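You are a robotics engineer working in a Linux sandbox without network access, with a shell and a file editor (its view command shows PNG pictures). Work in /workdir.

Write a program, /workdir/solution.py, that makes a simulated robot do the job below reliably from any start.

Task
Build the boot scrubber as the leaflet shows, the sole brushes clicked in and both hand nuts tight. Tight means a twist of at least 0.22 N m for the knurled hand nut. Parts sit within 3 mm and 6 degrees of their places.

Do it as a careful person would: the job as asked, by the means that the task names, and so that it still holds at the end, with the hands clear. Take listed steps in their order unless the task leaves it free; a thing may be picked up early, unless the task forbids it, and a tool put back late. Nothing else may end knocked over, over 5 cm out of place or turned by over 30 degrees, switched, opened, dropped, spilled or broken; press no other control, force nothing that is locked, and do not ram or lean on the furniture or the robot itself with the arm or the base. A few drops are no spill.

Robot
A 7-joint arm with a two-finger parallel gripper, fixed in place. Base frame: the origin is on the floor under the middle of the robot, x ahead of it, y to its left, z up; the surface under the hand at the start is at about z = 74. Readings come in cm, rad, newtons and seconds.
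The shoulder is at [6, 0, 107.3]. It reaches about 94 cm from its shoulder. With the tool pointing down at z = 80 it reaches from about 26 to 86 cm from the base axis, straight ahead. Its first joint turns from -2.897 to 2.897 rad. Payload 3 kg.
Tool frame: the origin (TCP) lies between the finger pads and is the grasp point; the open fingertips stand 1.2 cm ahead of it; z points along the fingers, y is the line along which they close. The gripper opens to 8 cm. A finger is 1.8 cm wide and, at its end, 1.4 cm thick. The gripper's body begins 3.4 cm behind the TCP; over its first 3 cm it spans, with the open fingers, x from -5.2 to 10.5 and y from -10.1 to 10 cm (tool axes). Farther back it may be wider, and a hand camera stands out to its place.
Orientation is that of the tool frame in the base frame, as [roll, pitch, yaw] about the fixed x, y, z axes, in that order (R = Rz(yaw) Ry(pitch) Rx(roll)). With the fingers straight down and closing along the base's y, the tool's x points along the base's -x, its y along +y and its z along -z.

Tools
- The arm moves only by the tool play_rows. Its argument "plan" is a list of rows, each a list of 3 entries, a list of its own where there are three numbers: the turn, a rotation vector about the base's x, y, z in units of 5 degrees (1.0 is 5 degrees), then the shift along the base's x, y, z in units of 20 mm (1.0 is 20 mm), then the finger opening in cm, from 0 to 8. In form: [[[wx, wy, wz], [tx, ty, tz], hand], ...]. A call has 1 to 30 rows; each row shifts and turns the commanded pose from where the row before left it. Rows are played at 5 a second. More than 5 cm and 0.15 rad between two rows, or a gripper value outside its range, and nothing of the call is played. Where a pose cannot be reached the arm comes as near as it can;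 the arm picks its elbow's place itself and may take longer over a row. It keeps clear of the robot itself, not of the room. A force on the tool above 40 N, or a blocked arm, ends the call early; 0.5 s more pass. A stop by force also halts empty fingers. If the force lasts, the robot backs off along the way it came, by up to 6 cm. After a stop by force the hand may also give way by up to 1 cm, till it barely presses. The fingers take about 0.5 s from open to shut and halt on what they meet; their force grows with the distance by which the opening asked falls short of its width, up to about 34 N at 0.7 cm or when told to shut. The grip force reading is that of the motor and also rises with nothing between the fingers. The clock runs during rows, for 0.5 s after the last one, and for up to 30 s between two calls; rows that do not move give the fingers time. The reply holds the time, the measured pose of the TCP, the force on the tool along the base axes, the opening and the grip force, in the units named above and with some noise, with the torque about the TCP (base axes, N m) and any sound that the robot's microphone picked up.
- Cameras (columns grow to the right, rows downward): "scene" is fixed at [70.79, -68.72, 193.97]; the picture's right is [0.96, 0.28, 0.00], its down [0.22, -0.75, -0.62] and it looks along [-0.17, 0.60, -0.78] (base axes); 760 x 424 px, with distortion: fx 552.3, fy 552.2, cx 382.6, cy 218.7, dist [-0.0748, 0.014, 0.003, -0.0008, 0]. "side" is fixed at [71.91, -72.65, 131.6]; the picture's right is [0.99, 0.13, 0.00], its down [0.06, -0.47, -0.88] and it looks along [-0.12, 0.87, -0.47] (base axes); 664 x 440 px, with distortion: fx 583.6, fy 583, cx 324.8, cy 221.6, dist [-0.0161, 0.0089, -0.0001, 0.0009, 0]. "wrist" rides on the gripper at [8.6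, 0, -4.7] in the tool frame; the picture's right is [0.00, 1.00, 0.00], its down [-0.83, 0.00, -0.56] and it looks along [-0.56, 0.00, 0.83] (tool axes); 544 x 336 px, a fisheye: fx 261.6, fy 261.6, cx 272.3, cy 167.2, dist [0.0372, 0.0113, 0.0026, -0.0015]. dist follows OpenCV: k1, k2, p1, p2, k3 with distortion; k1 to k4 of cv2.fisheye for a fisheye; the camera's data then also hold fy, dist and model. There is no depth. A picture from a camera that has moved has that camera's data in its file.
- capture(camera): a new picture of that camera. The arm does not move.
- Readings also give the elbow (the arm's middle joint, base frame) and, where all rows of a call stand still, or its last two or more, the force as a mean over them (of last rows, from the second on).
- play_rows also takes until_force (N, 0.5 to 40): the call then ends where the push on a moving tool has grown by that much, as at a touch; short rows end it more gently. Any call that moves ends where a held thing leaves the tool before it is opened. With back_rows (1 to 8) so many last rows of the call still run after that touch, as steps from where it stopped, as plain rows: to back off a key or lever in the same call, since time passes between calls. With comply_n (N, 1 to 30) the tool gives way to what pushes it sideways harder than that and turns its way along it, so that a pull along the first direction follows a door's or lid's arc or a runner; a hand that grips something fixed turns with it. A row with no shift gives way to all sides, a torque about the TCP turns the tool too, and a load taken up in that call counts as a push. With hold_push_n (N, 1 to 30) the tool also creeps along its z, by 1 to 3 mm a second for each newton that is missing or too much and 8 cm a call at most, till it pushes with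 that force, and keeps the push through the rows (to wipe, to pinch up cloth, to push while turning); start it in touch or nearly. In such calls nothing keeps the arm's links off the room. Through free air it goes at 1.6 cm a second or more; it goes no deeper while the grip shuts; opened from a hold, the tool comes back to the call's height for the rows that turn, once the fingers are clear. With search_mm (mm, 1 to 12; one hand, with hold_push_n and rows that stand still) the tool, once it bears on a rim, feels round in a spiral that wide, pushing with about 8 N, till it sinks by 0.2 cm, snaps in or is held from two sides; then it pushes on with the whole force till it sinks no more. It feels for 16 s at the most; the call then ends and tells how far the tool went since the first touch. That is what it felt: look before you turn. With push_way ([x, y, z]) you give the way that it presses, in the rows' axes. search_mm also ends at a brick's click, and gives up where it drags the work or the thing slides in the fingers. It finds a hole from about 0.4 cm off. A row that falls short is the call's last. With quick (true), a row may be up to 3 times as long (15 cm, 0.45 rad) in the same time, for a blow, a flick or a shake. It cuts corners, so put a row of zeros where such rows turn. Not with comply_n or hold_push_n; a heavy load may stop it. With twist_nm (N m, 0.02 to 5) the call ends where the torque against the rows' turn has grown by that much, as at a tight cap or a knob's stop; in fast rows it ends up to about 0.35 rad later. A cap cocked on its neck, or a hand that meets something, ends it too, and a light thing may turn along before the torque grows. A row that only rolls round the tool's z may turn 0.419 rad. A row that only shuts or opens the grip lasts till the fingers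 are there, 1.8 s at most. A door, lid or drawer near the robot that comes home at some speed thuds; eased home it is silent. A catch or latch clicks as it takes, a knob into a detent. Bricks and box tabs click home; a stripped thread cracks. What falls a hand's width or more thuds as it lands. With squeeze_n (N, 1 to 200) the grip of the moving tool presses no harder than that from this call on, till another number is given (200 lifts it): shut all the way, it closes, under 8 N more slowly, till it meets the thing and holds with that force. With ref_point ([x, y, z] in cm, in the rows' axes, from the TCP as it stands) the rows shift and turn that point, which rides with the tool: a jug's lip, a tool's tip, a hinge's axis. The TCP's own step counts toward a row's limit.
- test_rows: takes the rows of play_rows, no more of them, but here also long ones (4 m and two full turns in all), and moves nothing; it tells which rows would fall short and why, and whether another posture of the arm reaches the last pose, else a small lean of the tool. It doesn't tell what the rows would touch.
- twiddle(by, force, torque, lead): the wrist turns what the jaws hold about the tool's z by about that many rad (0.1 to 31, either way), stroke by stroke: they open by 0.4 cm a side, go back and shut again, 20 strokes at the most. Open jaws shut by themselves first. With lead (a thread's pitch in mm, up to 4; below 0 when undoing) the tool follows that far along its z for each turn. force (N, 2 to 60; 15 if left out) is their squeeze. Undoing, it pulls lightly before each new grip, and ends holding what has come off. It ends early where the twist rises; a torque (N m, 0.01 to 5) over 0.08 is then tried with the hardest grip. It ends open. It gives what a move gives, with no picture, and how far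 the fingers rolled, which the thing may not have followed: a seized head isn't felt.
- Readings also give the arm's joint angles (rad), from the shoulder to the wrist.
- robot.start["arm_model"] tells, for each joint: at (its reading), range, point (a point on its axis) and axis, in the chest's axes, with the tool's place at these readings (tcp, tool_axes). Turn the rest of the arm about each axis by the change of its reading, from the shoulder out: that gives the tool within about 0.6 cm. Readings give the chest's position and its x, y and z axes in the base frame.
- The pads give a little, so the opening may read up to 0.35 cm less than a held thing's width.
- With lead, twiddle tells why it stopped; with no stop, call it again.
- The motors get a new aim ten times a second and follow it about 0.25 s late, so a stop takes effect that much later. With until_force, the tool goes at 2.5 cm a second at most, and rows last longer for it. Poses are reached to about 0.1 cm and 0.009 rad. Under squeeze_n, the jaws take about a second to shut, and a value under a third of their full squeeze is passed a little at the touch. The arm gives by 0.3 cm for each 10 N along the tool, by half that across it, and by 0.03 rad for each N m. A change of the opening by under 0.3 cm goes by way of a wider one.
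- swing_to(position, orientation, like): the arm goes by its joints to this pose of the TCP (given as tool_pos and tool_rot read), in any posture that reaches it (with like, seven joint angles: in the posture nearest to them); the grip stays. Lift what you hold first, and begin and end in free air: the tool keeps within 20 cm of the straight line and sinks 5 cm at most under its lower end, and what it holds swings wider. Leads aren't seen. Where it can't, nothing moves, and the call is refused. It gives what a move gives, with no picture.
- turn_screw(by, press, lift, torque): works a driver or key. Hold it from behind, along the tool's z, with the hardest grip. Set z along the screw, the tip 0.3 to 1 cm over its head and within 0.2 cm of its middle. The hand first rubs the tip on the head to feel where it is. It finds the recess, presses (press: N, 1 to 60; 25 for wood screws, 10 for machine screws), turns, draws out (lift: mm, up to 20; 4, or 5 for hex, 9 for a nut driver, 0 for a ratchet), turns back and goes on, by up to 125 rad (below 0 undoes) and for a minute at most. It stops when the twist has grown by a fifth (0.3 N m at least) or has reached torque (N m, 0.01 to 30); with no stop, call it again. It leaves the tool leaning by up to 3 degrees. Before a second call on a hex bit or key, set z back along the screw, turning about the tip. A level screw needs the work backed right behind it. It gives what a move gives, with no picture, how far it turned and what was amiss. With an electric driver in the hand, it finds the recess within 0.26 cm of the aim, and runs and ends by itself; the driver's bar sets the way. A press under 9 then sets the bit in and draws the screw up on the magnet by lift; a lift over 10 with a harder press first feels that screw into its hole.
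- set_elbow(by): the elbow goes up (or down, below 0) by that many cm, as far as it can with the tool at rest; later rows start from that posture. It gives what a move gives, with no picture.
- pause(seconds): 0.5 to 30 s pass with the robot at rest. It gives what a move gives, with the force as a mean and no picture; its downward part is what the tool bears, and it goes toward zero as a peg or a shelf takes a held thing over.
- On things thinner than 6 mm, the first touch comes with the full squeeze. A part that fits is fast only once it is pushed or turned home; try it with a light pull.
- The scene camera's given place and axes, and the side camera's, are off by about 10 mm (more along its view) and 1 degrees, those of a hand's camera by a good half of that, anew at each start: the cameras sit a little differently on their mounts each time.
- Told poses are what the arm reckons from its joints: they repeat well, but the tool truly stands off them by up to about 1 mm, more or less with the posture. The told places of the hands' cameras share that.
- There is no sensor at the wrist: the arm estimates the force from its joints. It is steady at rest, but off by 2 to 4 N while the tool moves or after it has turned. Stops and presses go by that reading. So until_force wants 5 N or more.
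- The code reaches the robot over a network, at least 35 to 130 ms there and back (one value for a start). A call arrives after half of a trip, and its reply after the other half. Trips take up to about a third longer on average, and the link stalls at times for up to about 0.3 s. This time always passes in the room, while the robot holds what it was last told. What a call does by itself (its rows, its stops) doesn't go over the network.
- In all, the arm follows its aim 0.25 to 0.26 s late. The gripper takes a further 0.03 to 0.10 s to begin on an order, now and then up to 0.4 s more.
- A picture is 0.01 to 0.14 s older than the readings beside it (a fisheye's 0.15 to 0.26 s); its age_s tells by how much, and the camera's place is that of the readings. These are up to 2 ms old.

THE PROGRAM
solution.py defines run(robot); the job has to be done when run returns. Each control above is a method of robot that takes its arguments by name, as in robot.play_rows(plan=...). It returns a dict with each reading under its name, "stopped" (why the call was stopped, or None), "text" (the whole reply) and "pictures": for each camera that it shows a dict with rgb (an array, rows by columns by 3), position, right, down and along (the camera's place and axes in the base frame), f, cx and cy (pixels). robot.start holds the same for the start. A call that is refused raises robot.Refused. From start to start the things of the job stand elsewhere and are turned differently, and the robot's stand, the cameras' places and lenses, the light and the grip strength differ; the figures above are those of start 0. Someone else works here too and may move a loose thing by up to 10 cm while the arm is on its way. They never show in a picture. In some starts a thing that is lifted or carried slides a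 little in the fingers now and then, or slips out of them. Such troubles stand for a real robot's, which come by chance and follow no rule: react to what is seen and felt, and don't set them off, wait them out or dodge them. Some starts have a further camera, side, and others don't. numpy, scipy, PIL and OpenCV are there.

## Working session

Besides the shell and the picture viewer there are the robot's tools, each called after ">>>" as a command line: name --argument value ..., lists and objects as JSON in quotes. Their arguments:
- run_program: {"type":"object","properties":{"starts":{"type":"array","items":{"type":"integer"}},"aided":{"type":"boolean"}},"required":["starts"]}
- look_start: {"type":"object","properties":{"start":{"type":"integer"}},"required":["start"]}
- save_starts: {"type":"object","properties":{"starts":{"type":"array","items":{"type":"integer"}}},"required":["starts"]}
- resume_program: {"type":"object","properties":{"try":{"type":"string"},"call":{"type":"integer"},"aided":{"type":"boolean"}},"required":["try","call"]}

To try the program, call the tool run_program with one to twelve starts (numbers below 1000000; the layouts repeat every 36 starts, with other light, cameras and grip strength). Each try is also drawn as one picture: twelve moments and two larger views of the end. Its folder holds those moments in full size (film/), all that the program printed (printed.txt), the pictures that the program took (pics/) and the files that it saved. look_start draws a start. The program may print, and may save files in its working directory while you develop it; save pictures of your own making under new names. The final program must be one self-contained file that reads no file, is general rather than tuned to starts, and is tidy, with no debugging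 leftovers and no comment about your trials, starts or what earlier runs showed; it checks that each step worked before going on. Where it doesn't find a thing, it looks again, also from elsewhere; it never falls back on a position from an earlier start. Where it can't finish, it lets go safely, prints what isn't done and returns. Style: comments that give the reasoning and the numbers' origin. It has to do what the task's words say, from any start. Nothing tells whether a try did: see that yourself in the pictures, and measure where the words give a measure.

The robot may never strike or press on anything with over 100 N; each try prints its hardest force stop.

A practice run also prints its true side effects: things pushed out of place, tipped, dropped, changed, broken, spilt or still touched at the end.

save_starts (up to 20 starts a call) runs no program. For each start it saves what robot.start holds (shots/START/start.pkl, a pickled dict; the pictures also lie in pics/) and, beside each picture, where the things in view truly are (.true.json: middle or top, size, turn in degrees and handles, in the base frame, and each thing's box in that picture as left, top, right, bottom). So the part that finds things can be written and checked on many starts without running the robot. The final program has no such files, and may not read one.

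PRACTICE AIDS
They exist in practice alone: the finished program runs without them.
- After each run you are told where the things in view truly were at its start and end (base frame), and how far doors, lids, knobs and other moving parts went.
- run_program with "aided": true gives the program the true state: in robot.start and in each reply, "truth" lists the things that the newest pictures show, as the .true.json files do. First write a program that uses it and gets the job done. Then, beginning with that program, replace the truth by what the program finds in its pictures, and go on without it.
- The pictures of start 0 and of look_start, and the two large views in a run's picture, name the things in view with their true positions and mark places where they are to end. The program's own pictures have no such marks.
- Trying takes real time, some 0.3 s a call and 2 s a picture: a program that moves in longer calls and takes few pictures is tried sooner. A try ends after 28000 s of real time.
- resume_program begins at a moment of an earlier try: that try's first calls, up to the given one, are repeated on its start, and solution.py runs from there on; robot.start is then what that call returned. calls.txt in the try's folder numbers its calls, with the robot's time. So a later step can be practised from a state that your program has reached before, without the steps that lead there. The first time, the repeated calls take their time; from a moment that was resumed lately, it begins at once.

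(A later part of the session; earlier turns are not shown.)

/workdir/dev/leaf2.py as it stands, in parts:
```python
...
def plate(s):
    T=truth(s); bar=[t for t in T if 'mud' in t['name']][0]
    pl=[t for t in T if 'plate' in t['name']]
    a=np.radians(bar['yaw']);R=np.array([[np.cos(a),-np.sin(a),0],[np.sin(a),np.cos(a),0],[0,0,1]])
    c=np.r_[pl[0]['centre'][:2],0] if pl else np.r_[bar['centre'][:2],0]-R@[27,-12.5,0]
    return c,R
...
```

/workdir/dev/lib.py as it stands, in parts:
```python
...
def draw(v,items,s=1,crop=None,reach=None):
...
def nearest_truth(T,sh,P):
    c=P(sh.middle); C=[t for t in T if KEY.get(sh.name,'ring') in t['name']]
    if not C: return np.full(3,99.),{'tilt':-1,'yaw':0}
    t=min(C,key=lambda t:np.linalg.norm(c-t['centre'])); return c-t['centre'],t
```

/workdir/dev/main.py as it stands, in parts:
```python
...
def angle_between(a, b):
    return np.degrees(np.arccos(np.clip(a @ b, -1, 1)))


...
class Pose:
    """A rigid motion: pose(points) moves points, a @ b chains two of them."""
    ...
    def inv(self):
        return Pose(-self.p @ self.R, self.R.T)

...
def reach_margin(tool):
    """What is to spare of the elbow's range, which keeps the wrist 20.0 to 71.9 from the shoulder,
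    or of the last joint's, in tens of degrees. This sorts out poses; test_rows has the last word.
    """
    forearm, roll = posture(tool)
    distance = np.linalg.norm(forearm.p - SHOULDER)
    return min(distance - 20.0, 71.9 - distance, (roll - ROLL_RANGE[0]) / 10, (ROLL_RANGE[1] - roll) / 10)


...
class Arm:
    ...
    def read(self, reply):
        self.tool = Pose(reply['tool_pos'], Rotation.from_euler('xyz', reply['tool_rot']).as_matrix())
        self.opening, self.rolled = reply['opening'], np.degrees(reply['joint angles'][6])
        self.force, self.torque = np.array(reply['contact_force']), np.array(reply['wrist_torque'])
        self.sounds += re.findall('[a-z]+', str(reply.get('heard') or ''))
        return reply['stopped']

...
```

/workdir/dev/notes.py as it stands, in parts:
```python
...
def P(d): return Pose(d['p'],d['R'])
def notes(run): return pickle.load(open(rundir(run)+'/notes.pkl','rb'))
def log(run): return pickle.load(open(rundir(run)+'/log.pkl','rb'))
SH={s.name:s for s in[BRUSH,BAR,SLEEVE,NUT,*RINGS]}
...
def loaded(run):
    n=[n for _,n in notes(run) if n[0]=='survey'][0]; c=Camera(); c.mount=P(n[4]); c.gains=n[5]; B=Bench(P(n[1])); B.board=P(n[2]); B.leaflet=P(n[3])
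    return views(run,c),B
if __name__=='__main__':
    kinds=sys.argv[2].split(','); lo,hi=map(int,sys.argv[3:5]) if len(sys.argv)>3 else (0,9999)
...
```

```bash
cd /workdir/dev && cat > calls.py <<'E'
from notes import *
def show(run,lo,hi,name=None,text=False):
    L=log(run)
    for i in range(lo,min(hi+1,len(L))):
        n,k,d=L[i]
        if n=='test_rows': continue
        opts={a:b for a,b in k.items() if a!='plan'}
        s=f"{i} {n[:4]} {len(k.get('plan',[]))} {' '.join(f'{a[:5]}={b}' for a,b in opts.items())}"
        if 'plan' in k:
            s+=f" w{(np.sum([r[0] for r in k['plan']],0)*5).round()} t{(np.sum([r[1] for r in k['plan']],0)*2).round(2)} h{k['plan'][-1][2]:.1f}"
        if 'tool_pos' in d and n!='capture':
            s+=f" -> t{d['clock']:.0f} {np.array(d['tool_pos'])} q7 {d['joint angles'][6]:.2f} o{d['opening']} F{np.array(d['contact_force'])} Tz{d['wrist_torque'][2]} {d.get('heard') or ''} {(d['stopped'] or '')[:90]}"
        if name and d.get('truth'):
            T=[t for t in d['truth'] if name in t['name'] and np.linalg.norm(np.array(t['centre'])[:2]-np.array(d.get('tool_pos',[0,0]))[:2])<6]
            s+=' '.join(f" | {t['centre']} y{t.get('yaw')} t{t.get('tilt')}" for t in T)
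        print(re.sub(r' +',' ',s))
        if text: print(d['text'])
if __name__=='__main__': show(sys.argv[1],int(sys.argv[2]),int(sys.argv[3]),*sys.argv[4:])
E
python3 calls.py 013_start27 131 152 sleeve; python3 calls.py 013_start15 264 300 nut
```

```text
131 play 9 w[ 0. 0. 40.] t[ 5.66 14.18 11.02] h0.0 -> t200 [48. 5.05 92.19] q7 -3.23 o2.44 F[-0.4 -0.4 -1. ] Tz0.09 | [47.9, 5.0, 91.7] y90.0 t1
132 capt 0 camer=wrist
133 play 4 w[ 0. -3. -0.] t[ 0.38 0.27 -3.71] h0.0 -> t202 [48.41 5.3 88.46] q7 -3.29 o2.44 F[ 0.1 -0.2 0.5] Tz0.15 | [48.4, 5.3, 87.9] y89.0 t3
134 play 14 until=6 w[-0. 0. -0.] t[-0.03 0.02 -5.28] h0.0 -> t203 [48.37 5.29 87.43] q7 -3.31 o2.44 F[-0.6 0.1 -1.4] Tz-0.08 stopped in row 5: the force on the tool changed by as much as was asked; the commanded pos | [48.3, 5.3, 86.9] y89.0 t2
135 play 3 w[ 0. -0. -0.] t[0. 0. 3.51] h0.0 -> t204 [48.43 5.24 90.96] q7 -3.24 o2.44 F[-1.8 -0.4 -1.7] Tz-0.09 | [48.4, 5.2, 90.4] y89.0 t2
137 play 3 w[ 0. 0. -0.] t[-0.05 0.08 1.32] h0.0 -> t206 [48.35 5.36 92.23] q7 -3.21 o2.44 F[-1.2 1.8 -2.8] Tz-0.07 | [48.3, 5.3, 91.7] y88.0 t2
138 capt 0 camer=wrist
139 play 4 w[ 0. -1. 0.] t[ 0.01 -0.05 -3.76] h0.0 -> t208 [48.33 5.33 88.5 ] q7 -3.28 o2.44 F[ 0.5 0.1 -0.8] Tz-0.03 | [48.3, 5.3, 88.0] y89.0 t3
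140 play 2 w[-0. 0. 0.] t[ 0.03 -0.02 -0.03] h0.0 -> t209 [48.43 5.3 88.5 ] q7 -3.28 o2.44 F[ 0.9 0.3 -1.3] Tz-0.07 | [48.4, 5.3, 88.0] y89.0 t3
141 play 2 w[ 0. -0. 0.] t[-0.07 0.01 -0.03] h0.0 -> t210 [48.33 5.33 88.47] q7 -3.29 o2.44 F[ 1.2 -0.3 -0.9] Tz0.02 | [48.3, 5.3, 88.0] y89.0 t3
142 play 14 until=6 w[ 0. -0. -0.] t[ 0.03 -0.02 -5.3 ] h0.0 -> t212 [48.3 5.32 87.36] q7 -3.31 o2.44 F[-0.9 0.2 -0.5] Tz0.05 stopped in row 5: the force on the tool changed by as much as was asked; the commanded pos | [48.2, 5.3, 86.8] y89.0 t3
143 play 3 w[ 0. -0. 0.] t[0. 0. 3.6] h0.0 -> t213 [48.26 5.27 91.01] q7 -3.24 o2.44 F[-1.9 0.6 -1.1] Tz-0.08 | [48.2, 5.3, 90.5] y89.0 t3
145 play 3 w[ 0. -0. -0.] t[0.1 0.04 1.26] h0.0 -> t215 [48.43 5.32 92.25] q7 -3.21 o2.44 F[-1.6 2.4 -1.3] Tz-0.07 | [48.4, 5.3, 91.7] y89.0 t3
146 capt 0 camer=wrist
147 play 4 w[-0. 0. 0.] t[-0.18 -0.04 -3.82] h0.0 -> t217 [48.27 5.33 88.4 ] q7 -3.28 o2.44 F[-2.1 0.2 -1.4] Tz-0.04 | [48.2, 5.3, 87.9] y89.0 t3
148 play 2 w[-0. 0. 0.] t[-0.02 -0.05 0.03] h0.0 -> t218 [48.22 5.21 88.51] q7 -3.29 o2.44 F[-2.2 1.2 -1.8] Tz-0.1 | [48.2, 5.2, 88.0] y89.0 t2
149 play 2 w[-0. -0. 0.] t[ 0.03 0.07 -0.08] h0.0 -> t219 [48.27 5.3 88.39] q7 -3.26 o2.44 F[-1.8 1.4 -1.6] Tz-0.11 | [48.2, 5.3, 87.9] y89.0 t2
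150 play 14 until=6 w[ 0. -0. 0.] t[-0.02 -0.02 -5.26] h0.0 -> t221 [48.2 5.3 85.86] q7 -3.33 o2.44 F[1.2 0.8 0. ] Tz0.05 stopped in row 8: the force on the tool changed by as much as was asked; the commanded pos | [48.2, 5.3, 85.4] y89.0 t2
151 play 2 w[0 0 0] t[0 0 0] h4.2 -> t222 [48.24 5.34 85.87] q7 -3.33 o4.14 F[ 1.8 -0.3 0.2] Tz0.0 | [48.0, 5.2, 76.4] y76.0 t0
152 play 4 w[-0. 0. -0.] t[0. 0. 4.08] h4.2 -> t224 [48.24 5.34 89.99] q7 -3.23 o4.14 F[-0.2 -0.3 0.3] Tz-0.07 | [48.0, 5.2, 76.4] y76.0 t0
265 play 14 w[-0. 0. 61.] t[ 0.66 34.59 10.91] h0.0 -> t384 [52.98 17.96 92.21] q7 -2.57 o3.7 F[-1. 0.6 1.2] Tz-0.03 | [53.1, 17.9, 91.5] y-53.0 t0
266 capt 0 camer=wrist
267 play 4 w[-0. -1. -0.] t[ 0.03 -0.19 -3.71] h0.0 -> t386 [53. 17.75 88.51] q7 -2.61 o3.7 F[0.1 0.8 2. ] Tz0.04 | [53.1, 17.7, 87.8] y-54.0 t1
268 play 2 w[0. 0. 0.] t[ 0.01 0.02 -0.01] h0.0 -> t387 [52.99 17.75 88.5 ] q7 -2.62 o3.7 F[0.3 0.8 2.2] Tz0.03 | [53.1, 17.7, 87.8] y-53.0 t1
269 play 4 until=6 w[ 0. 0. -0.] t[ 0.02 0.02 -1.4 ] h0.0 -> t388 [53.01 17.76 87.6 ] q7 -2.64 o3.7 F[-0.9 -0.1 -0.8] Tz-0.05 stopped in row 4: the force on the tool changed by as much as was asked; the commanded pos | [53.1, 17.7, 86.9] y-54.0 t3
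270 play 15 w[ -0. 0. -120.] t[-0.14 0.19 -0.07] h0.0 -> t392 [52.88 17.92 87.64] q7 -0.66 o3.7 F[ 3.7 -4.6 -5.3] Tz-0.41 | [52.8, 17.9, 87.0] y-174.0 t3
271 play 2 w[0 0 0] t[0 0 0] h5.3 -> t393 [52.88 17.95 87.53] q7 -0.66 o5.28 F[ 2.6 -3.2 -5.7] Tz-0.35 | [53.0, 17.8, 86.3] y-174.0 t0
272 play 9 w[ 1. -0. 156.] t[ 0.11 -0.05 -0.07] h5.3 -> t395 [53.01 17.88 87.55] q7 -3.24 o5.28 F[-1.6 -0.4 -0.2] Tz-0.17 | [53.0, 17.8, 86.3] y-174.0 t0
273 play 2 squee=18 w[0 0 0] t[0 0 0] h0.0 -> t397 [53.04 17.78 87.52] q7 -3.23 o3.65 F[ 0.5 -2.7 -0.4] Tz-0.11 | [53.0, 17.8, 86.3] y-174.0 t0
274 play 16 twist=0.4 w[ 0. -0. -300.] t[-0.05 0.12 -0.23] h0.0 -> t401 [53. 17.81 87.46] q7 0.62 o3.65 F[ 7.5 -4.7 -12.3] Tz-0.52 stopped in row 13: the torque grew by the amount asked; the commanded pose is now the meas | [53.0, 17.8, 86.3] y-51.0 t0
275 play 2 w[0 0 0] t[0 0 0] h5.3 -> t402 [53. 17.81 87.46] q7 0.62 o5.33 F[ 7. -5.3 -12.3] Tz-0.55 | [53.0, 17.8, 86.3] y-51.0 t0
276 play 12 w[ 0. 0. 229.] t[-0.01 0.09 -0.12] h5.3 -> t405 [53. 17.93 87.33] q7 -3.11 o5.33 F[0.7 0.6 1.1] Tz-0.14 | [53.0, 17.8, 86.3] y-51.0 t0
277 play 2 squee=18 w[0 0 0] t[0 0 0] h0.0 -> t407 [53.04 17.8 87.34] q7 -3.10 o3.74 F[ 2.2 -2. 0.3] Tz-0.17 | [53.0, 17.8, 86.3] y-52.0 t0
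278 play 20 twist=0.4 w[ 0. 0. -70.] t[-0.05 0.1 -0.04] h0.0 -> t412 [53.02 17.79 87.33] q7 -1.94 o3.72 F[ 2. -3. -0.1] Tz0.13 | [53.0, 17.8, 86.2] y-122.0 t0
279 paus 0 secon=0.5 -> t413 [53.02 17.79 87.33] q7 -1.94 o3.72 F[ 2.3 -3. -0.3] Tz0.16 | [53.0, 17.8, 86.2] y-122.0 t0
280 paus 0 secon=0.5 -> t414 [53.02 17.79 87.33] q7 -1.93 o3.72 F[ 2. -2.8 -0.3] Tz0.16 | [53.0, 17.8, 86.2] y-122.0 t0
281 paus 0 secon=0.5 -> t416 [53.02 17.79 87.33] q7 -1.93 o3.72 F[ 1.8 -2.6 -0.3] Tz0.15 | [53.0, 17.8, 86.2] y-122.0 t0
282 play 2 w[0 0 0] t[0 0 0] h5.3 -> t417 [52.94 17.96 87.35] q7 -1.94 o5.33 F[-0.5 -0.3 -1.1] Tz0.17 | [53.0, 17.8, 86.2] y-122.0 t0
283 paus 0 secon=0.5 -> t418 [52.94 17.96 87.34] q7 -1.94 o5.33 F[-0.5 -0.4 -1.1] Tz0.19 | [53.0, 17.8, 86.2] y-122.0 t0
284 paus 0 secon=0.5 -> t419 [52.94 17.96 87.34] q7 -1.94 o5.33 F[-0.4 -0.4 -1.2] Tz0.19 | [53.0, 17.8, 86.2] y-122.0 t0
285 paus 0 secon=0.5 -> t420 [52.94 17.96 87.34] q7 -1.94 o5.33 F[-0.5 -0.4 -1.1] Tz0.19 | [53.0, 17.8, 86.2] y-122.0 t0
286 play 6 w[-0. 0. 83.] t[ 0.05 -0.06 -0. ] h5.3 -> t422 [52.99 17.93 87.34] q7 -3.32 o5.33 F[-0.4 0.3 -0.2] Tz0.17 | [53.0, 17.8, 86.2] y-122.0 t0
287 play 2 squee=18 w[0 0 0] t[0 0 0] h0.0 -> t424 [53.04 17.82 87.32] q7 -3.32 o3.74 F[ 0.6 -2. -0.3] Tz0.18 | [53.0, 17.8, 86.2] y-122.0 t0
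288 play 16 twist=0.4 w[ -0. 0. -300.] t[-0.05 0.08 -0.15] h0.0 -> t427 [53.01 17.86 87.23] q7 1.50 o3.74 F[ 12.3 -11.6 -15.8] Tz-0.75 | [53.0, 17.8, 86.1] y-61.0 t0
289 play 2 w[0 0 0] t[0 0 0] h5.3 -> t429 [53.01 17.85 87.23] q7 1.50 o5.33 F[ 8.7 -7.2 -15.8] Tz-0.79 | [53.0, 17.8, 86.1] y-61.0 t0
290 play 15 w[ 0. -0. 280.] t[-0.02 0.05 -0.05] h5.3 -> t432 [52.93 18.08 87.16] q7 -2.96 o5.33 F[-0.3 -0.3 -0.7] Tz-0.05 | [53.0, 17.8, 86.1] y-61.0 t0
291 play 2 squee=18 w[0 0 0] t[0 0 0] h0.0 -> t434 [52.95 17.83 87.16] q7 -2.96 o3.72 F[ 0.5 -6.7 1.3] Tz0.14 | [53.0, 17.8, 86.1] y-62.0 t0
292 play 20 twist=0.4 w[ 0. 0. -70.] t[ 0.04 0.07 -0.02] h0.0 -> t440 [52.98 17.9 87.12] q7 -1.80 o3.72 F[ 0.9 -4.4 -1.6] Tz-0.04 | [53.0, 17.8, 86.1] y-132.0 t0
293 paus 0 secon=0.5 -> t441 [52.98 17.91 87.12] q7 -1.80 o3.72 F[ 0.9 -4.2 -1.5] Tz-0.04 | [53.0, 17.9, 86.1] y-132.0 t0
294 paus 0 secon=0.5 -> t442 [52.98 17.91 87.12] q7 -1.80 o3.72 F[ 0.8 -4.2 -1.8] Tz-0.04 | [53.0, 17.9, 86.1] y-132.0 t0
295 paus 0 secon=0.5 -> t443 [52.98 17.91 87.12] q7 -1.80 o3.72 F[ 0.6 -3.9 -1.7] Tz-0.04 | [53.0, 17.9, 86.1] y-132.0 t0
296 play 2 w[0 0 0] t[0 0 0] h5.3 -> t444 [52.99 17.91 87.12] q7 -1.80 o5.33 F[ 0.1 1.2 -1.5] Tz-0.11 | [53.0, 17.9, 86.1] y-132.0 t0
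297 paus 0 secon=0.5 -> t445 [52.98 17.91 87.12] q7 -1.80 o5.33 F[ 0.4 0.8 -1.7] Tz-0.11 | [53.0, 17.9, 86.1] y-132.0 t0
298 paus 0 secon=0.5 -> t446 [52.98 17.91 87.12] q7 -1.80 o5.33 F[ 0.3 0.8 -1.6] Tz-0.11 | [53.0, 17.9, 86.1] y-132.0 t0
299 paus 0 secon=0.5 -> t448 [52.98 17.91 87.12] q7 -1.80 o5.33 F[ 0.3 1. -1.5] Tz-0.11 | [53.0, 17.9, 86.1] y-132.0 t0
300 play 6 w[ 0. -0. 91.] t[ 0.01 -0.01 0.06] h5.3 -> t449 [52.98 18.11 87.25] q7 -3.31 o5.33 F[ 1.1 0.7 -0.5] Tz-0.19 | [53.0, 17.9, 86.1] y-132.0 t0
```

```bash
cd /workdir/dev && cat > u1.py <<'E'
from notes import *
run=sys.argv[1]; V,B=loaded(run); ims=[]
for i,n in notes(run):
    if n[0]=='held' and i in map(int,sys.argv[2].split(',')):
        v=[v for v in V if v.i<i][-1]; sh=SH[n[1]]
        for k in (3,4):
            ims.append(draw(v,[(sh,v.tool@P(n[k]))],crop=(v.tool((0,0,.5)),max(sh.size)*20+15,330),reach=3))
cv2.imwrite('/workdir/view/a.png',np.vstack([np.hstack(ims[0::2]),np.hstack(ims[1::2])]))
E
python3 u1.py 013_start27 119,133,179,227
```

```text
(no output)
```

View /workdir/view/a.png

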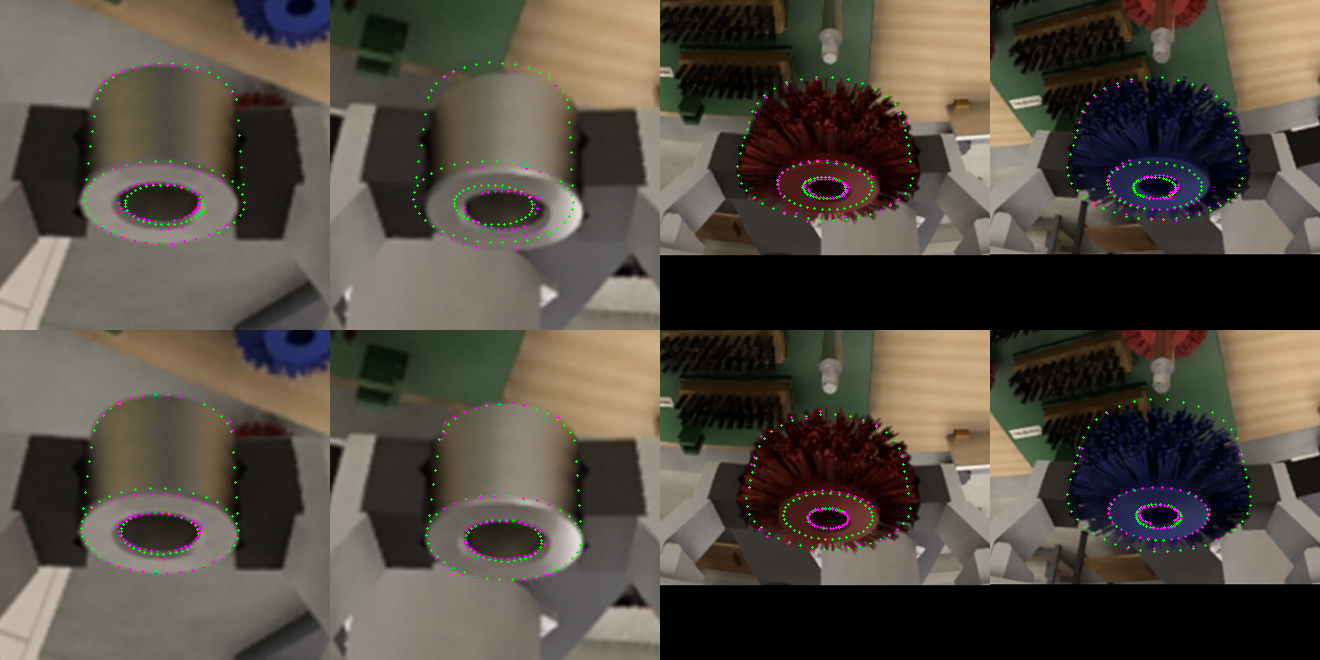

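```bash
cd /workdir/dev && cat > u2.py <<'E'
from notes import *
for run in sys.argv[1:]:
    V,B=loaded(run); plate=B.plate; fresh=False; L=log(run); print(run)
    for i,n in notes(run):
        if n[0]=='plate': plate=plate@P(n[2])
        if n[0]=='grip': fresh=True; g=n; gi=i
        if n[0]=='held' and fresh:
            fresh=False
            v=[v for v in V if v.i<i][-1]; sh=SH[n[1]]
            tp=[t for t in v.truth if 'plate' in t['name']]
            if not tp: continue
            tp=tp[0]; R=v.tool.R
            ep=(plate.p-tp['centre'])*[1,1,0]
            e0,t=nearest_truth(v.truth,sh,v.tool@P(n[3])); e1,_=nearest_truth(v.truth,sh,v.tool@P(n[4]))
            d=L[gi+1][2]; T=Pose(d['tool_pos'],Rotation.from_euler('xyz',d['tool_rot']).as_matrix())
            e2,_=nearest_truth(v.truth,sh,v.tool@T.inv@P(g[3]))
            print(i,n[1][-6:],'prior',(e0-ep)@R,'meas',(e2-ep)@R,'fit',(e1-ep)@R,'tilt',t['tilt'],'lean %.0f %.0f'%(angle_between(P(g[3]).axis,Z),angle_between(v.tool.axis,-Z)))
E
python3 u2.py 013_start27 013_start3 013_start15 013_start12 | sed 's/  */ /g'
```

```text
013_start27
41 brush prior [ 0.06 -0.1 0.11] meas [-0. -0.15 0.11] fit [-0.09 -0.03 0.07] tilt 0 lean 0 0
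61 brush prior [ 0.08 -0.06 -0.08] meas [ 0.03 -0.08 -0. ] fit [-0.06 -0.03 0.12] tilt 0 lean 0 0
79 brush prior [-0.07 -0.08 0. ] meas [-0.1 -0.11 -0.01] fit [0.05 0.01 0.01] tilt 1 lean 0 0
99 brush prior [0.07 0.01 0.01] meas [ 0. -0.04 0.05] fit [-0.06 -0.11 0.06] tilt 0 lean 0 10
119 sleeve prior [-0.07 0.12 0.17] meas [-0.09 0.11 0.23] fit [-0.22 0.04 0.26] tilt 0 lean 0 0
133 sleeve prior [ 0.09 -0.16 0.21] meas [ 0.08 -0.06 0.22] fit [-0.33 -0.01 0.32] tilt 1 lean 0 0
163 d ring prior [-0.02 -0.08 0.07] meas [-0.08 -0.14 0.14] fit [ 0.33 0.13 -0.18] tilt 0 lean 0 0
179 d ring prior [ 0.02 -0.07 0.19] meas [-0.01 -0.08 0.12] fit [-0.64 0.01 0.56] tilt 1 lean 7 0
211 e ring prior [-0.12 -0.1 0.12] meas [-0.13 -0.06 0.05] fit [ 0.14 0.11 -0.1 ] tilt 0 lean 0 0
227 e ring prior [-0.02 -0.1 0.05] meas [-0.09 -0.13 0.12] fit [ 0.45 0.05 -0.19] tilt 0 lean 0 0
013_start3
41 brush prior [ 0.17 -0. -0.04] meas [ 0.13 0.03 -0.07] fit [-0.04 0.01 0.08] tilt 1 lean 1 0
69 brush prior [ 0.02 -0.04 -0.14] meas [ 0.04 0.02 -0.06] fit [-0.07 -0.04 0.11] tilt 0 lean 0 0
89 brush prior [-0.01 0.04 -0.02] meas [ 0.04 -0.01 0.03] fit [0.04 0.05 0.08] tilt 0 lean 0 0
109 brush prior [-0.05 0.01 -0.03] meas [-0.1 0.02 0.03] fit [-0. 0.02 0.13] tilt 0 lean 0 0
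128 sleeve prior [-0. 0.1 0.2] meas [-0.07 0.15 0.15] fit [-0.22 0.06 0.31] tilt 1 lean 0 0
144 sleeve prior [0.08 0.17 0.17] meas [-0.01 0.14 0.14] fit [-0.21 0.09 0.25] tilt 0 lean 0 0
160 d ring prior [0.08 0.04 0.14] meas [0.08 0.11 0.15] fit [-0.59 -0.01 0.44] tilt 1 lean 0 0
182 d ring prior [ 0. -0.07 0.28] meas [ 0.01 -0.04 0.21] fit [-0.65 -0.02 0.54] tilt 1 lean 0 1
213 e ring prior [-0.03 -0.01 0.1 ] meas [ 0.01 -0.1 0.09] fit [0.2 0.04 0.06] tilt 0 lean 0 0
227 e ring prior [ 0.07 -0.15 0.19] meas [ 0.03 -0.14 0.17] fit [-0.1 -0.04 0.22] tilt 2 lean 6 0
243 w ring prior [ 0.06 -0.05 0.11] meas [ 0.04 -0.13 0.15] fit [-0.47 0.02 0.41] tilt 1 lean 0 0
266 w ring prior [-0.01 -0.08 0.13] meas [ 0.01 -0.08 0.16] fit [ 0.1 0.06 -0.03] tilt 0 lean 0 0
283 nd nut prior [ 0.06 -0.35 0.08] meas [ 0.11 -0.24 0.08] fit [ 0.06 -0.1 0.12] tilt 6 lean 6 20
404 nd nut prior [-0.09 -0.2 0.29] meas [-0.1 -0.13 0.25] fit [-0.15 0.02 0.13] tilt 1 lean 0 20
425 nd nut prior [-0.11 0.08 0.1 ] meas [-0.07 0.05 0.12] fit [-0.01 0.06 0.18] tilt 0 lean 0 0
013_start15
42 brush prior [-0.12 0. 0.1 ] meas [-0.08 0.04 0.12] fit [-0.08 -0.05 0.18] tilt 1 lean 0 0
62 brush prior [ 0.04 -0.07 0.06] meas [-0. -0.03 -0. ] fit [-0.09 -0.1 0.2 ] tilt 0 lean 0 0
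82 brush prior [-0. -0.01 0.12] meas [0.05 0.05 0.04] fit [-0.09 -0.07 0.24] tilt 1 lean 1 0
102 brush prior [ 0.17 -0.07 0.04] meas [ 0.1 -0.04 0.02] fit [-0.03 -0.08 0.01] tilt 0 lean 0 0
122 sleeve prior [-0.09 0.13 0.16] meas [-0.07 0.15 0.13] fit [-0.15 -0.03 0.14] tilt 0 lean 0 0
138 sleeve prior [ 0.01 -0.12 0.2 ] meas [ 0.01 -0.17 0.18] fit [ 0.4 0.01 -0.03] tilt 1 lean 0 10
160 d ring prior [ 0.06 -0.09 0.02] meas [ 0. -0.07 0.05] fit [-0.12 0. 0.19] tilt 0 lean 0 0
176 d ring prior [ 0.07 -0.03 0.09] meas [ 0.01 -0.04 0.09] fit [ 0.23 -0.06 -0.03] tilt 0 lean 0 0
192 e ring prior [0.01 0.14 0.11] meas [-0.01 0.1 0.13] fit [ 0.29 -0.02 -0.09] tilt 0 lean 0 0
219 e ring prior [ 0.03 -0.2 0.08] meas [ 0.02 -0.18 0.08] fit [-0.07 -0.08 0.24] tilt 1 lean 0 0
235 w ring prior [ 0.01 -0.03 0.17] meas [-0.01 -0.02 0.19] fit [-0.07 -0.05 0.27] tilt 1 lean 0 0
251 w ring prior [0.21 0.07 0.35] meas [0.2 0.23 0.3 ] fit [ 0.25 0.02 -0.02] tilt 1 lean 7 0
267 nd nut prior [-0.1 0.06 0.04] meas [-0.11 0.15 0.08] fit [-0.16 -0.06 0.13] tilt 0 lean 0 0
458 nd nut prior [ 0.01 -0.21 0.11] meas [ 0. -0.2 0.09] fit [-0.09 -0.08 0.08] tilt 1 lean 0 10
013_start12
42 brush prior [-0.02 0.18 0.2 ] meas [-0.04 0.14 0.15] fit [-0.08 0. 0.24] tilt 0 lean 0 0
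62 brush prior [-0.01 0.15 0.06] meas [0.01 0.11 0.02] fit [-0.15 0.01 0.23] tilt 0 lean 0 0
81 brush prior [-0.03 0.17 -0.07] meas [-0.02 0.19 -0.07] fit [-0.08 0.02 1.53] tilt 3 lean 9 0
101 brush prior [0.04 0.15 0.02] meas [-0.01 0.2 0.02] fit [-0.13 0.01 0.25] tilt 0 lean 0 0
121 brush prior [ 0.02 0.11 -0.09] meas [-0.04 0.09 -0.07] fit [-0.05 -0.07 0.02] tilt 0 lean 0 0
139 sleeve prior [ 0.06 -0.2 0.15] meas [ 0.03 -0.14 0.16] fit [-0.26 -0.13 0.27] tilt 1 lean 0 0
172 sleeve prior [0.06 0.03 0.09] meas [0.07 0.07 0.1 ] fit [-0.11 0.02 0.18] tilt 0 lean 0 0
188 d ring prior [ 0.13 -0.04 0.03] meas [ 0.13 -0.03 0.09] fit [-0.31 -0.07 0.29] tilt 1 lean 0 0
204 d ring prior [ 0.04 -0.04 0.18] meas [0.04 0.04 0.15] fit [-0.31 0. 0.31] tilt 0 lean 0 0
218 e ring prior [ 0.11 -0.06 0.16] meas [ 0.07 -0.06 0.14] fit [-0.25 -0.08 0.3 ] tilt 0 lean 0 0
234 e ring prior [ 0.08 -0.13 0.05] meas [ 0.02 -0.14 0.06] fit [ 0.26 -0.08 -0.08] tilt 0 lean 0 0
258 w ring prior [0.25 0.03 0.2 ] meas [ 0.22 -0.01 0.24] fit [0.1 0.08 0.02] tilt 3 lean 8 0
274 w ring prior [ 0.1 -0.13 0.13] meas [ 0.03 -0.11 0.09] fit [ 0.2 -0.03 -0.01] tilt 3 lean 7 30
290 nd nut prior [0.15 0.06 0.16] meas [0.16 0.08 0.1 ] fit [-0.19 -0.01 0.08] tilt 0 lean 0 0
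460 nd nut prior [-0.01 0.13 -0.07] meas [ 0.02 0.15 -0.03] fit [-0.19 0.04 0.07] tilt 1 lean 0 0
```

```bash
cd /workdir/dev && python3 notes.py 013_start15 started,stroke 395 456; python3 calls.py 013_start15 412 446 nut | grep -v paus | cut -c1-220; python3 notes.py 013_start3 started,stroke 0 400;  cat ../runs/013_start3/printed.txt
```

```text
398 stroke 3.74 39.36 0.13 True [3. 0.3 0.7]
402 stroke 3.74 130.00 -0.10 True [-0.6 0. 0.2]
412 stroke 3.74 66.12 0.02 False [ 0.5 -0.6 -0.5]
416 stroke 3.74 19.02 0.08 True [0. 1.9 0. ]
426 stroke 3.72 66.81 0.04 False [-0.2 -0.8 0. ]
430 stroke 3.74 95.80 -0.15 True [-1.7 -1.2 2.1]
440 stroke 3.74 20.68 0.11 True [-0.2 -0.6 -0.4]
412 play 6 w[-0. -0. 73.] t[-0.09 0.03 -0.01] h5.3 -> t657 [52.98 17.83 86.29] q7 -3.34 o5.33 F[ 0.4 -0.9 1.3] Tz-0.01 | [52.9, 18.0, 85.6] y144.0 t0
413 play 2 squee=18 w[0 0 0] t[0 0 0] h0.0 -> t659 [52.95 17.93 86.28] q7 -3.34 o3.74 F[-2.5 1. 2. ] Tz0.17 | [52.9, 18.0, 85.6] y144.0 t0
414 play 16 twist=0.4 w[ -0. -0. -300.] t[ 0.04 -0.03 -0.14] h0.0 -> t660 [52.93 17.96 86.3 ] q7 -3.00 o3.65 F[ 0.6 3.1 -0.5] Tz0.0 stopped in row 4: the torque grew by the amount asked; the commanded pose is now the mea
415 play 2 w[0 0 0] t[0 0 0] h5.3 -> t662 [52.93 17.95 86.31] q7 -3.00 o5.26 F[ 0.6 1.2 -0.5] Tz-0.08 | [52.9, 18.0, 85.6] y145.0 t0
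416 play 3 w[-0. -0. 22.] t[ 0.06 -0.05 -0. ] h5.3 -> t663 [52.97 17.88 86.3 ] q7 -3.36 o5.26 F[ 0. 1. -0.6] Tz0.04 | [52.9, 18.0, 85.6] y145.0 t0
417 play 2 squee=18 w[0 0 0] t[0 0 0] h0.0 -> t665 [52.93 17.94 86.3 ] q7 -3.36 o3.72 F[-1.8 4.3 -0.3] Tz0.04 | [52.9, 18.0, 85.6] y145.0 t0
418 play 20 twist=0.4 w[ -0. 0. -70.] t[ 0.06 -0.04 -0.03] h0.0 -> t670 [53.07 17.87 86.35] q7 -2.20 o3.74 F[ 1.3 -2.2 -1. ] Tz0.01 | [52.9, 18.0, 85.6] y144.0 t0
422 play 2 w[0 0 0] t[0 0 0] h5.3 -> t674 [53.07 17.87 86.35] q7 -2.19 o5.35 F[ 2.1 -0.9 -1.4] Tz-0.06 | [52.9, 18.0, 85.6] y144.0 t0
426 play 5 w[-0. 0. 68.] t[-0.08 0.03 -0.04] h5.3 -> t679 [52.93 17.89 86.26] q7 -3.34 o5.35 F[ 1.1 -0.6 0.6] Tz-0.21 | [52.9, 18.0, 85.6] y144.0 t0
427 play 2 squee=18 w[0 0 0] t[0 0 0] h0.0 -> t681 [52.97 17.96 86.28] q7 -3.34 o3.74 F[-0.5 1.7 0.5] Tz-0.12 | [52.9, 18.0, 85.6] y144.0 t0
428 play 16 twist=0.4 w[ 0. -0. -300.] t[ 0.02 -0.06 -0.14] h0.0 -> t683 [53.04 17.79 86.25] q7 -1.67 o3.77 F[-1.9 -1.9 0.5] Tz-0.07 stopped in row 7: the torque grew by the amount asked; the commanded pose is now the me
429 play 2 w[0 0 0] t[0 0 0] h5.3 -> t684 [52.99 17.9 86.26] q7 -1.68 o5.26 F[-0.2 -0.7 -1.6] Tz0.08 | [52.9, 18.0, 85.6] y144.0 t0
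430 play 7 w[ 0. -0. 98.] t[ 0. -0. 0.05] h5.3 -> t686 [53. 17.84 86.35] q7 -3.31 o5.26 F[-0.5 -0.2 -0.9] Tz0.17 | [52.9, 18.0, 85.6] y144.0 t0
431 play 2 squee=18 w[0 0 0] t[0 0 0] h0.0 -> t688 [52.97 18. 86.34] q7 -3.30 o3.74 F[-1.3 2.1 -0.9] Tz0.1 | [52.9, 18.0, 85.6] y144.0 t0
432 play 20 twist=0.4 w[ -0. -0. -70.] t[ 0.02 -0.1 -0.07] h0.0 -> t690 [52.88 17.99 86.35] q7 -2.94 o3.65 F[1.4 1.1 0.3] Tz0.23 stopped in row 9: the torque grew by the amount asked; the commanded pose is now the measu 
436 play 2 w[0 0 0] t[0 0 0] h5.3 -> t695 [52.89 17.99 86.35] q7 -2.94 o5.35 F[0.6 0.2 1.9] Tz0.14 | [53.0, 18.0, 85.6] y143.0 t0
440 play 2 w[0 0 0] t[0 0 0] h5.9 -> t699 [52.89 17.98 86.35] q7 -2.94 o5.95 F[0.4 0. 1.8] Tz0.13 | [53.0, 18.0, 85.6] y143.0 t0
441 play 4 w[0. 0. 0.] t[0. 0. 4.56] h5.9 -> t700 [52.81 17.94 90.9 ] q7 -2.92 o5.95 F[-0.1 0.2 0.8] Tz-0.02 | [53.0, 18.0, 85.6] y143.0 t0
443 play 30 w[ -12. 18. -215.] t[-3.19 1.85 3.06] h8.0 -> t707 [49.63 19.69 94.03] q7 0.76 o7.94 F[ 7.6 -5.3 -10.7] Tz-0.63 | [53.0, 18.0, 85.6] y143.0 t0
444 play 1 w[0 0 0] t[0 0 0] h8.0 -> t708 [49.64 19.69 94.02] q7 0.76 o7.94 F[ 7.5 -5.1 -10.1] Tz-0.62 | [53.0, 18.0, 85.6] y143.0 t0
445 capt 0 camer=wrist
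288 started 0.75 None [-3. 10.1 1.8] [ 0.17 -0.11 -0.17]
293 stroke 3.75 298.11 0.01 False [-2. 13.7 2.2]
297 stroke 3.65 297.88 0.00 False [-2.4 16.1 2.1]
301 stroke 3.65 297.31 -0.01 False [ 4.2 21.7 0.1]
305 stroke 3.75 39.59 0.04 True [2.6 1.4 1.8]
315 stroke 3.75 69.61 -0.01 False [0.8 4.5 2.5]
319 stroke 3.73 298.51 -0.01 False [ 0.6 -0.3 1.1]
323 stroke 3.73 298.68 -0.02 False [ 0.8 -3.2 5. ]
327 stroke 3.73 298.11 -0.07 False [ 2.6 -1. 0.9]
331 stroke 3.73 298.05 0.09 False [-1.3 -3.5 0.1]
335 stroke 3.75 80.39 0.10 True [3.3 0.6 2.2]
345 stroke 3.75 69.50 0.02 False [ 4.3 4.5 -2.1]
349 stroke 3.75 100.27 -0.26 True [-1.1 1.3 2. ]
359 stroke 3.75 68.98 0.00 False [ 1.7 -1.5 -0.5]
363 stroke 3.75 84.91 -0.12 True [ 0.8 -1. 1.4]
373 stroke 3.75 69.73 0.03 False [3.3 2.7 0.2]
377 stroke 3.75 22.23 0.02 True [ 6. -0.9 0.3]
387 stroke 3.75 68.98 -0.04 False [ 0.5 -1. 0.3]
Trouble with the sole brush: it came down on the pocket's rim.
Trouble with the red ring: it came down on the post's top.
Trouble with the red ring: it came down on the post's top.
Trouble with the red ring: it came down on the post's top.
Trouble with the yellow ring: it came down on the post's top.
Trouble with the hand nut: it does not get tight.
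The hand nut is gripped anew: it is held too slanted to be turned.
Trouble with the hand nut: it does not get tight.
Stopped: the hand nut could not be fitted.
real 1861 cpu 155
```

```bash
cd /workdir/dev && cat > u3.py <<'E'
from notes import *
for run in sys.argv[1:]:
    L=log(run); last=None; print(run); out=[]
    for i,(n,k,d) in enumerate(L):
        tp=[t for t in d.get('truth') or [] if 'plate' in t['name']]
        if tp:
            c=tuple(tp[0]['centre'][:2])+(tp[0]['yaw'],)
            if c!=last: out.append(f"{i}:{c}")
            last=c
    print(' '.join(out))
E
python3 u3.py 013_start3 013_start15 013_start12 013_start27; python3 calls.py 013_start3 283 304 nut | cut -c1-200; ls ../runs/013_start3
```

```text
013_start3
0:(45.5, -21.0, -90.0) 294:(45.5, -21.1, -90.0) 301:(45.5, -21.2, -90.0) 333:(45.4, -21.2, -90.0) 445:(45.4, -21.1, -90.0) 551:(45.4, -21.0, -90.0) 555:(45.4, -21.1, -90.0) 565:(45.4, -21.0, -90.0)
013_start15
0:(50.5, 9.0, -90.0) 294:(50.5, 9.1, -90.0) 372:(50.5, 9.2, -90.0) 480:(50.4, 9.3, -90.0) 494:(50.4, 9.3, -89.0) 554:(50.4, 9.4, -89.0) 610:(50.5, 9.5, -89.0)
013_start12
0:(45.5, -11.0, -90.0) 358:(45.6, -11.0, -90.0) 376:(45.5, -10.9, -90.0) 390:(45.6, -10.9, -90.0) 404:(45.6, -10.8, -90.0) 481:(45.6, -10.7, -90.0) 523:(45.6, -10.6, -90.0) 551:(45.7, -10.6, -90.0)
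013_start27
0:(45.5, 14.0, -90.0)
283 play 4 w[ 4. 7. -0.] t[ 0.1 0.21 -3.86] h0.0 -> t416 [ 48.04 -12.29 88.42] q7 -2.73 o3.73 F[-0.1 0.7 -2.9] Tz0.07 | [47.9, -12.2, 87.7] y-142.0 t3
284 play 2 w[-0. 0. 0.] t[0.05 0.04 0.02] h0.0 -> t417 [ 48.15 -12.18 88.45] q7 -2.71 o3.73 F[-1.3 0.3 -1.4] Tz0.06 | [48.0, -12.1, 87.7] y-142.0 t3
285 play 2 w[ 0. -0. 0.] t[-0.06 -0.07 -0.01] h0.0 -> t418 [ 48.13 -12.24 88.42] q7 -2.71 o3.73 F[ 0.1 -1.1 -1.1] Tz0.08 | [48.0, -12.2, 87.7] y-142.0 t3
286 play 4 until=6 w[ 0. 0. -0.] t[-0.04 -0.01 -1.38] h0.0 -> t420 [ 48.12 -12.25 87.09] q7 -2.62 o3.7 F[-1.2 0.9 -0.3] Tz0.09 stopped in row 4: the force on the tool changed by as much as was asked; 
287 play 15 w[ 0. -0. -120.] t[-0.23 -0.49 -0.07] h0.0 -> t423 [ 47.78 -12.37 87.06] q7 -0.55 o3.65 F[-3. 10.1 1.8] Tz-0.17 | [48.0, -12.2, 86.3] y104.0 t0
288 play 2 w[0 0 0] t[0 0 0] h5.3 -> t425 [ 47.78 -12.36 87.06] q7 -0.55 o5.35 F[ 0.1 -1.6 0.1] Tz-0.26 | [48.0, -12.2, 86.3] y105.0 t0
289 play 11 w[ 6. -10. 162.] t[ 0.09 -0.07 0.4 ] h5.3 -> t427 [ 47.88 -12.86 87.48] q7 -3.61 o5.35 F[-2.1 0.8 0.4] Tz-0.02 | [48.0, -12.2, 86.3] y105.0 t0
290 play 2 squee=18 w[0 0 0] t[0 0 0] h0.0 -> t429 [ 47.76 -12.3 87.45] q7 -3.61 o3.75 F[-4. 15.5 1.5] Tz0.11 | [48.0, -12.2, 86.3] y104.0 t0
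291 play 16 twist=0.4 w[ -0. -0. -300.] t[ 0.11 -0.13 -0.16] h0.0 -> t433 [ 48.01 -12.36 87.36] q7 1.59 o3.65 F[-4.6 14.1 3.5] Tz-0.79 | [48.0, -12.3, 86.2] y148.0 t0
292 play 2 w[0 0 0] t[0 0 0] h5.3 -> t434 [ 48. -12.34 87.36] q7 1.60 o5.35 F[-2.6 0.4 1.3] Tz-0.8 | [48.0, -12.3, 86.2] y148.0 t0
293 play 15 w[ -0. -0. 286.] t[-0.13 -0.09 -0.07] h5.3 -> t438 [ 47.93 -13.02 87.28] q7 -3.36 o5.35 F[-0.8 0.4 0.9] Tz-0.11 | [48.0, -12.3, 86.2] y159.0 t0
294 play 2 squee=18 w[0 0 0] t[0 0 0] h0.0 -> t440 [ 47.84 -12.28 87.26] q7 -3.37 o3.65 F[-6. 24. 5.7] Tz-0.15 | [48.0, -12.3, 86.2] y162.0 t0
295 play 16 twist=0.4 w[ 0. -0. -300.] t[ 0.03 -0.15 -0.13] h0.0 -> t443 [ 47.89 -12.6 87.19] q7 1.83 o3.65 F[-0.9 12.4 1.8] Tz-0.53 | [48.0, -12.3, 86.1] y-136.0 t0
296 play 2 w[0 0 0] t[0 0 0] h5.3 -> t445 [ 47.88 -12.59 87.19] q7 1.83 o5.35 F[ 1.5 -3.7 -0.3] Tz-0.53 | [48.0, -12.3, 86.1] y-136.0 t0
297 play 16 w[ 0. 0. 299.] t[-0.01 0.16 -0.06] h5.3 -> t449 [ 47.88 -13.03 87.13] q7 -3.35 o5.35 F[ 3.7 -0.3 1.8] Tz0.03 | [48.0, -12.3, 86.1] y-136.0 t0
298 play 2 squee=18 w[0 0 0] t[0 0 0] h0.0 -> t450 [ 47.98 -12.32 87.13] q7 -3.36 o3.65 F[ 6.3 17.6 1.2] Tz-0.01 | [48.0, -12.3, 86.1] y-137.0 t0
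299 play 16 twist=0.4 w[ -0. -0. -300.] t[-0.11 -0.11 -0.17] h0.0 -> t454 [ 47.98 -12.44 87.01] q7 1.83 o3.65 F[ 3.9 19.4 0.1] Tz-0.62 | [48.0, -12.4, 86.0] y-77.0 t0
300 play 2 w[0 0 0] t[0 0 0] h5.3 -> t456 [ 47.99 -12.43 87.01] q7 1.83 o5.35 F[-0.3 -2.3 0. ] Tz-0.61 | [48.0, -12.4, 86.0] y-77.0 t0
301 play 15 w[ -0. 0. 299.] t[-0.12 0. -0.05] h5.3 -> t459 [ 47.68 -13.14 86.92] q7 -3.34 o5.37 F[-1.4 0.5 -1.7] Tz0.14 | [48.0, -12.4, 86.0] y-33.0 t0
302 play 2 squee=18 w[0 0 0] t[0 0 0] h0.0 -> t461 [ 47.73 -12.37 86.93] q7 -3.34 o3.75 F[-0.8 21.8 0.7] Tz0.25 | [48.0, -12.4, 86.0] y-32.0 t0
303 play 16 twist=0.4 w[ 0. -1. -300.] t[ 0.14 -0.06 -0.13] h0.0 -> t462 [ 48.18 -12.57 86.89] q7 -2.65 o3.65 F[3.4 0.1 0.4] Tz-0.12 stopped in row 5: the torque grew by the amount asked; the commande
304 play 2 w[0 0 0] t[0 0 0] h5.3 -> t463 [ 48.12 -12.62 86.9 ] q7 -2.65 o5.35 F[ 0.8 -1.3 -1.4] Tz-0.16 | [48.0, -12.4, 86.0] y-88.0 t0
calls.txt
film
film.png
log.pkl
notes.pkl
pics
printed.txt
solution.py
```

```bash
cd /workdir/dev && cat > u4.py <<'E'
from notes import *
import matplotlib; matplotlib.use('Agg')
E
python3 u4.py 2>&1 | tail -1; cat > u4.py <<'E'
from notes import *
runs=sys.argv[1:]; W,H=220,150; im=np.full((H*4,W*len(runs),3),255,np.uint8)
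for c,run in enumerate(runs):
    L=log(run)
    for r in range(4):
        cv2.rectangle(im,(c*W,r*H),(c*W+W,r*H+H),(0,0,0)); cv2.line(im,(c*W,r*H+H//2),(c*W+W,r*H+H//2),(200,200,200))
        for q in range(-3,3): cv2.line(im,(int(c*W+(q+3.8)/6.2*W),r*H),(int(c*W+(q+3.8)/6.2*W),r*H+H),(225,225,225))
    prev=None
    for n,k,d in L[1:]:
        if n!='play_rows': continue
        v=np.r_[np.array(d['contact_force'])/20,d['wrist_torque'][2]]; q=d['joint angles'][6]
        if prev is not None and abs(q-prev[0])>.5:
            for r in range(4):
                f=lambda q,v:(int(c*W+(q+3.8)/6.2*W),int(r*H+H/2-v[r]*H/2))
                cv2.line(im,f(*prev),f(q,v),(0,0,200) if q>prev[0] else (200,0,0),1,cv2.LINE_AA)
        prev=(q,v)
cv2.imwrite('/workdir/view/a.png',im)
E
python3 u4.py 013_start3 013_start15 013_start12 013_start27 013_start9 013_start23
```

```text
ModuleNotFoundError: No module named 'matplotlib'
```

View /workdir/view/a.png

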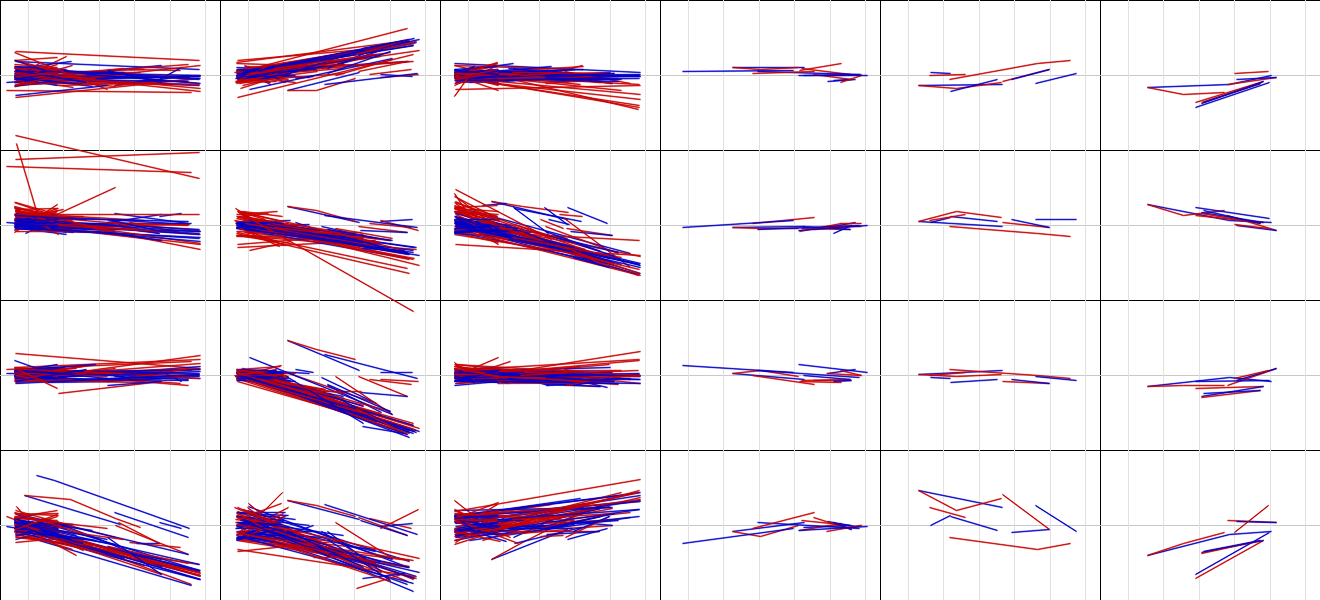

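```bash
cd /workdir/dev && ls ../runs; for r in ../runs/00[5-9]* ../runs/010*; do echo $r; wc -l < $r/printed.txt; done; python3 - <<'E'
from notes import *
L=log('013_start3'); print(L[287][2]['text']); print(L[286][2]['text']); print(L[286][2].keys())
for r in (3,9,12,15,23,27):
    L=log(f'013_start{r}'); print(r,max(d.get('grasp_force',0) for n,k,d in L))
E
```

```text
002_start1
004_start15
005_start15
006_start15
007_start15
008_start15
009_start15
010_start15
011_start12
011_start23
011_start27
011_start9
012_start27
013_start12
013_start15
013_start23
013_start27
013_start3
013_start9
../runs/005_start15
45
../runs/006_start15
55
../runs/007_start15
41
../runs/008_start15
49
../runs/009_start15
48
../runs/010_start15
52
clock: 423.3
tool_pos: [47.78, -12.37, 87.06]
tool_rot: [3.14, -0.195, -2.614]
contact_force: [-3.0, 10.1, 1.8]
wrist_torque: [0.17, -0.11, -0.17]
opening: 3.65
grasp_force: 20.6
joint angles: [-0.668, 0.115, 0.403, 2.508, -0.288, 0.689, -0.553]
elbow: [16.79, -4.4, 137.79]
joints allow a turn about the tool's z of: [2.618, -3.142]
chest position: [-0.0, 0.03, 107.29]
chest axes: [[1.0, 0.0, 0.0001], [0.0, 1.0, -0.0003], [-0.0001, 0.0003, 1.0]]
clock: 419.8
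tool_pos: [48.12, -12.25, 87.09]
tool_rot: [-3.141, -0.198, -0.525]
contact_force: [-1.2, 0.9, -0.3]
wrist_torque: [0.0, -0.14, 0.09]
opening: 3.7
grasp_force: 23.0
joint angles: [-0.897, 0.056, 0.565, 2.714, -0.346, 0.199, -2.618]
elbow: [14.9, -4.01, 138.49]
joints allow a turn about the tool's z of: [4.712, -1.047]
chest position: [0.01, 0.0, 107.29]
chest axes: [[1.0, 0.0, 0.0], [0.0, 1.0, 0.0], [0.0, 0.0, 1.0]]
stopped in row 4: the force on the tool changed by as much as was asked; the commanded pose now lies on the row's line, as far along as the tool got
dict_keys(['stopped', 'text', 'clock', 'tool_pos', 'tool_rot', 'contact_force', 'wrist_torque', 'opening', 'grasp_force', 'joint angles', 'elbow', "joints allow a turn about the tool's z of", 'chest position', 'chest axes', 'stopped in row 4', 'truth', 'pictures'])
3 23.7
9 35.7
12 45.6
15 27.0
23 29.4
27 27.8
```

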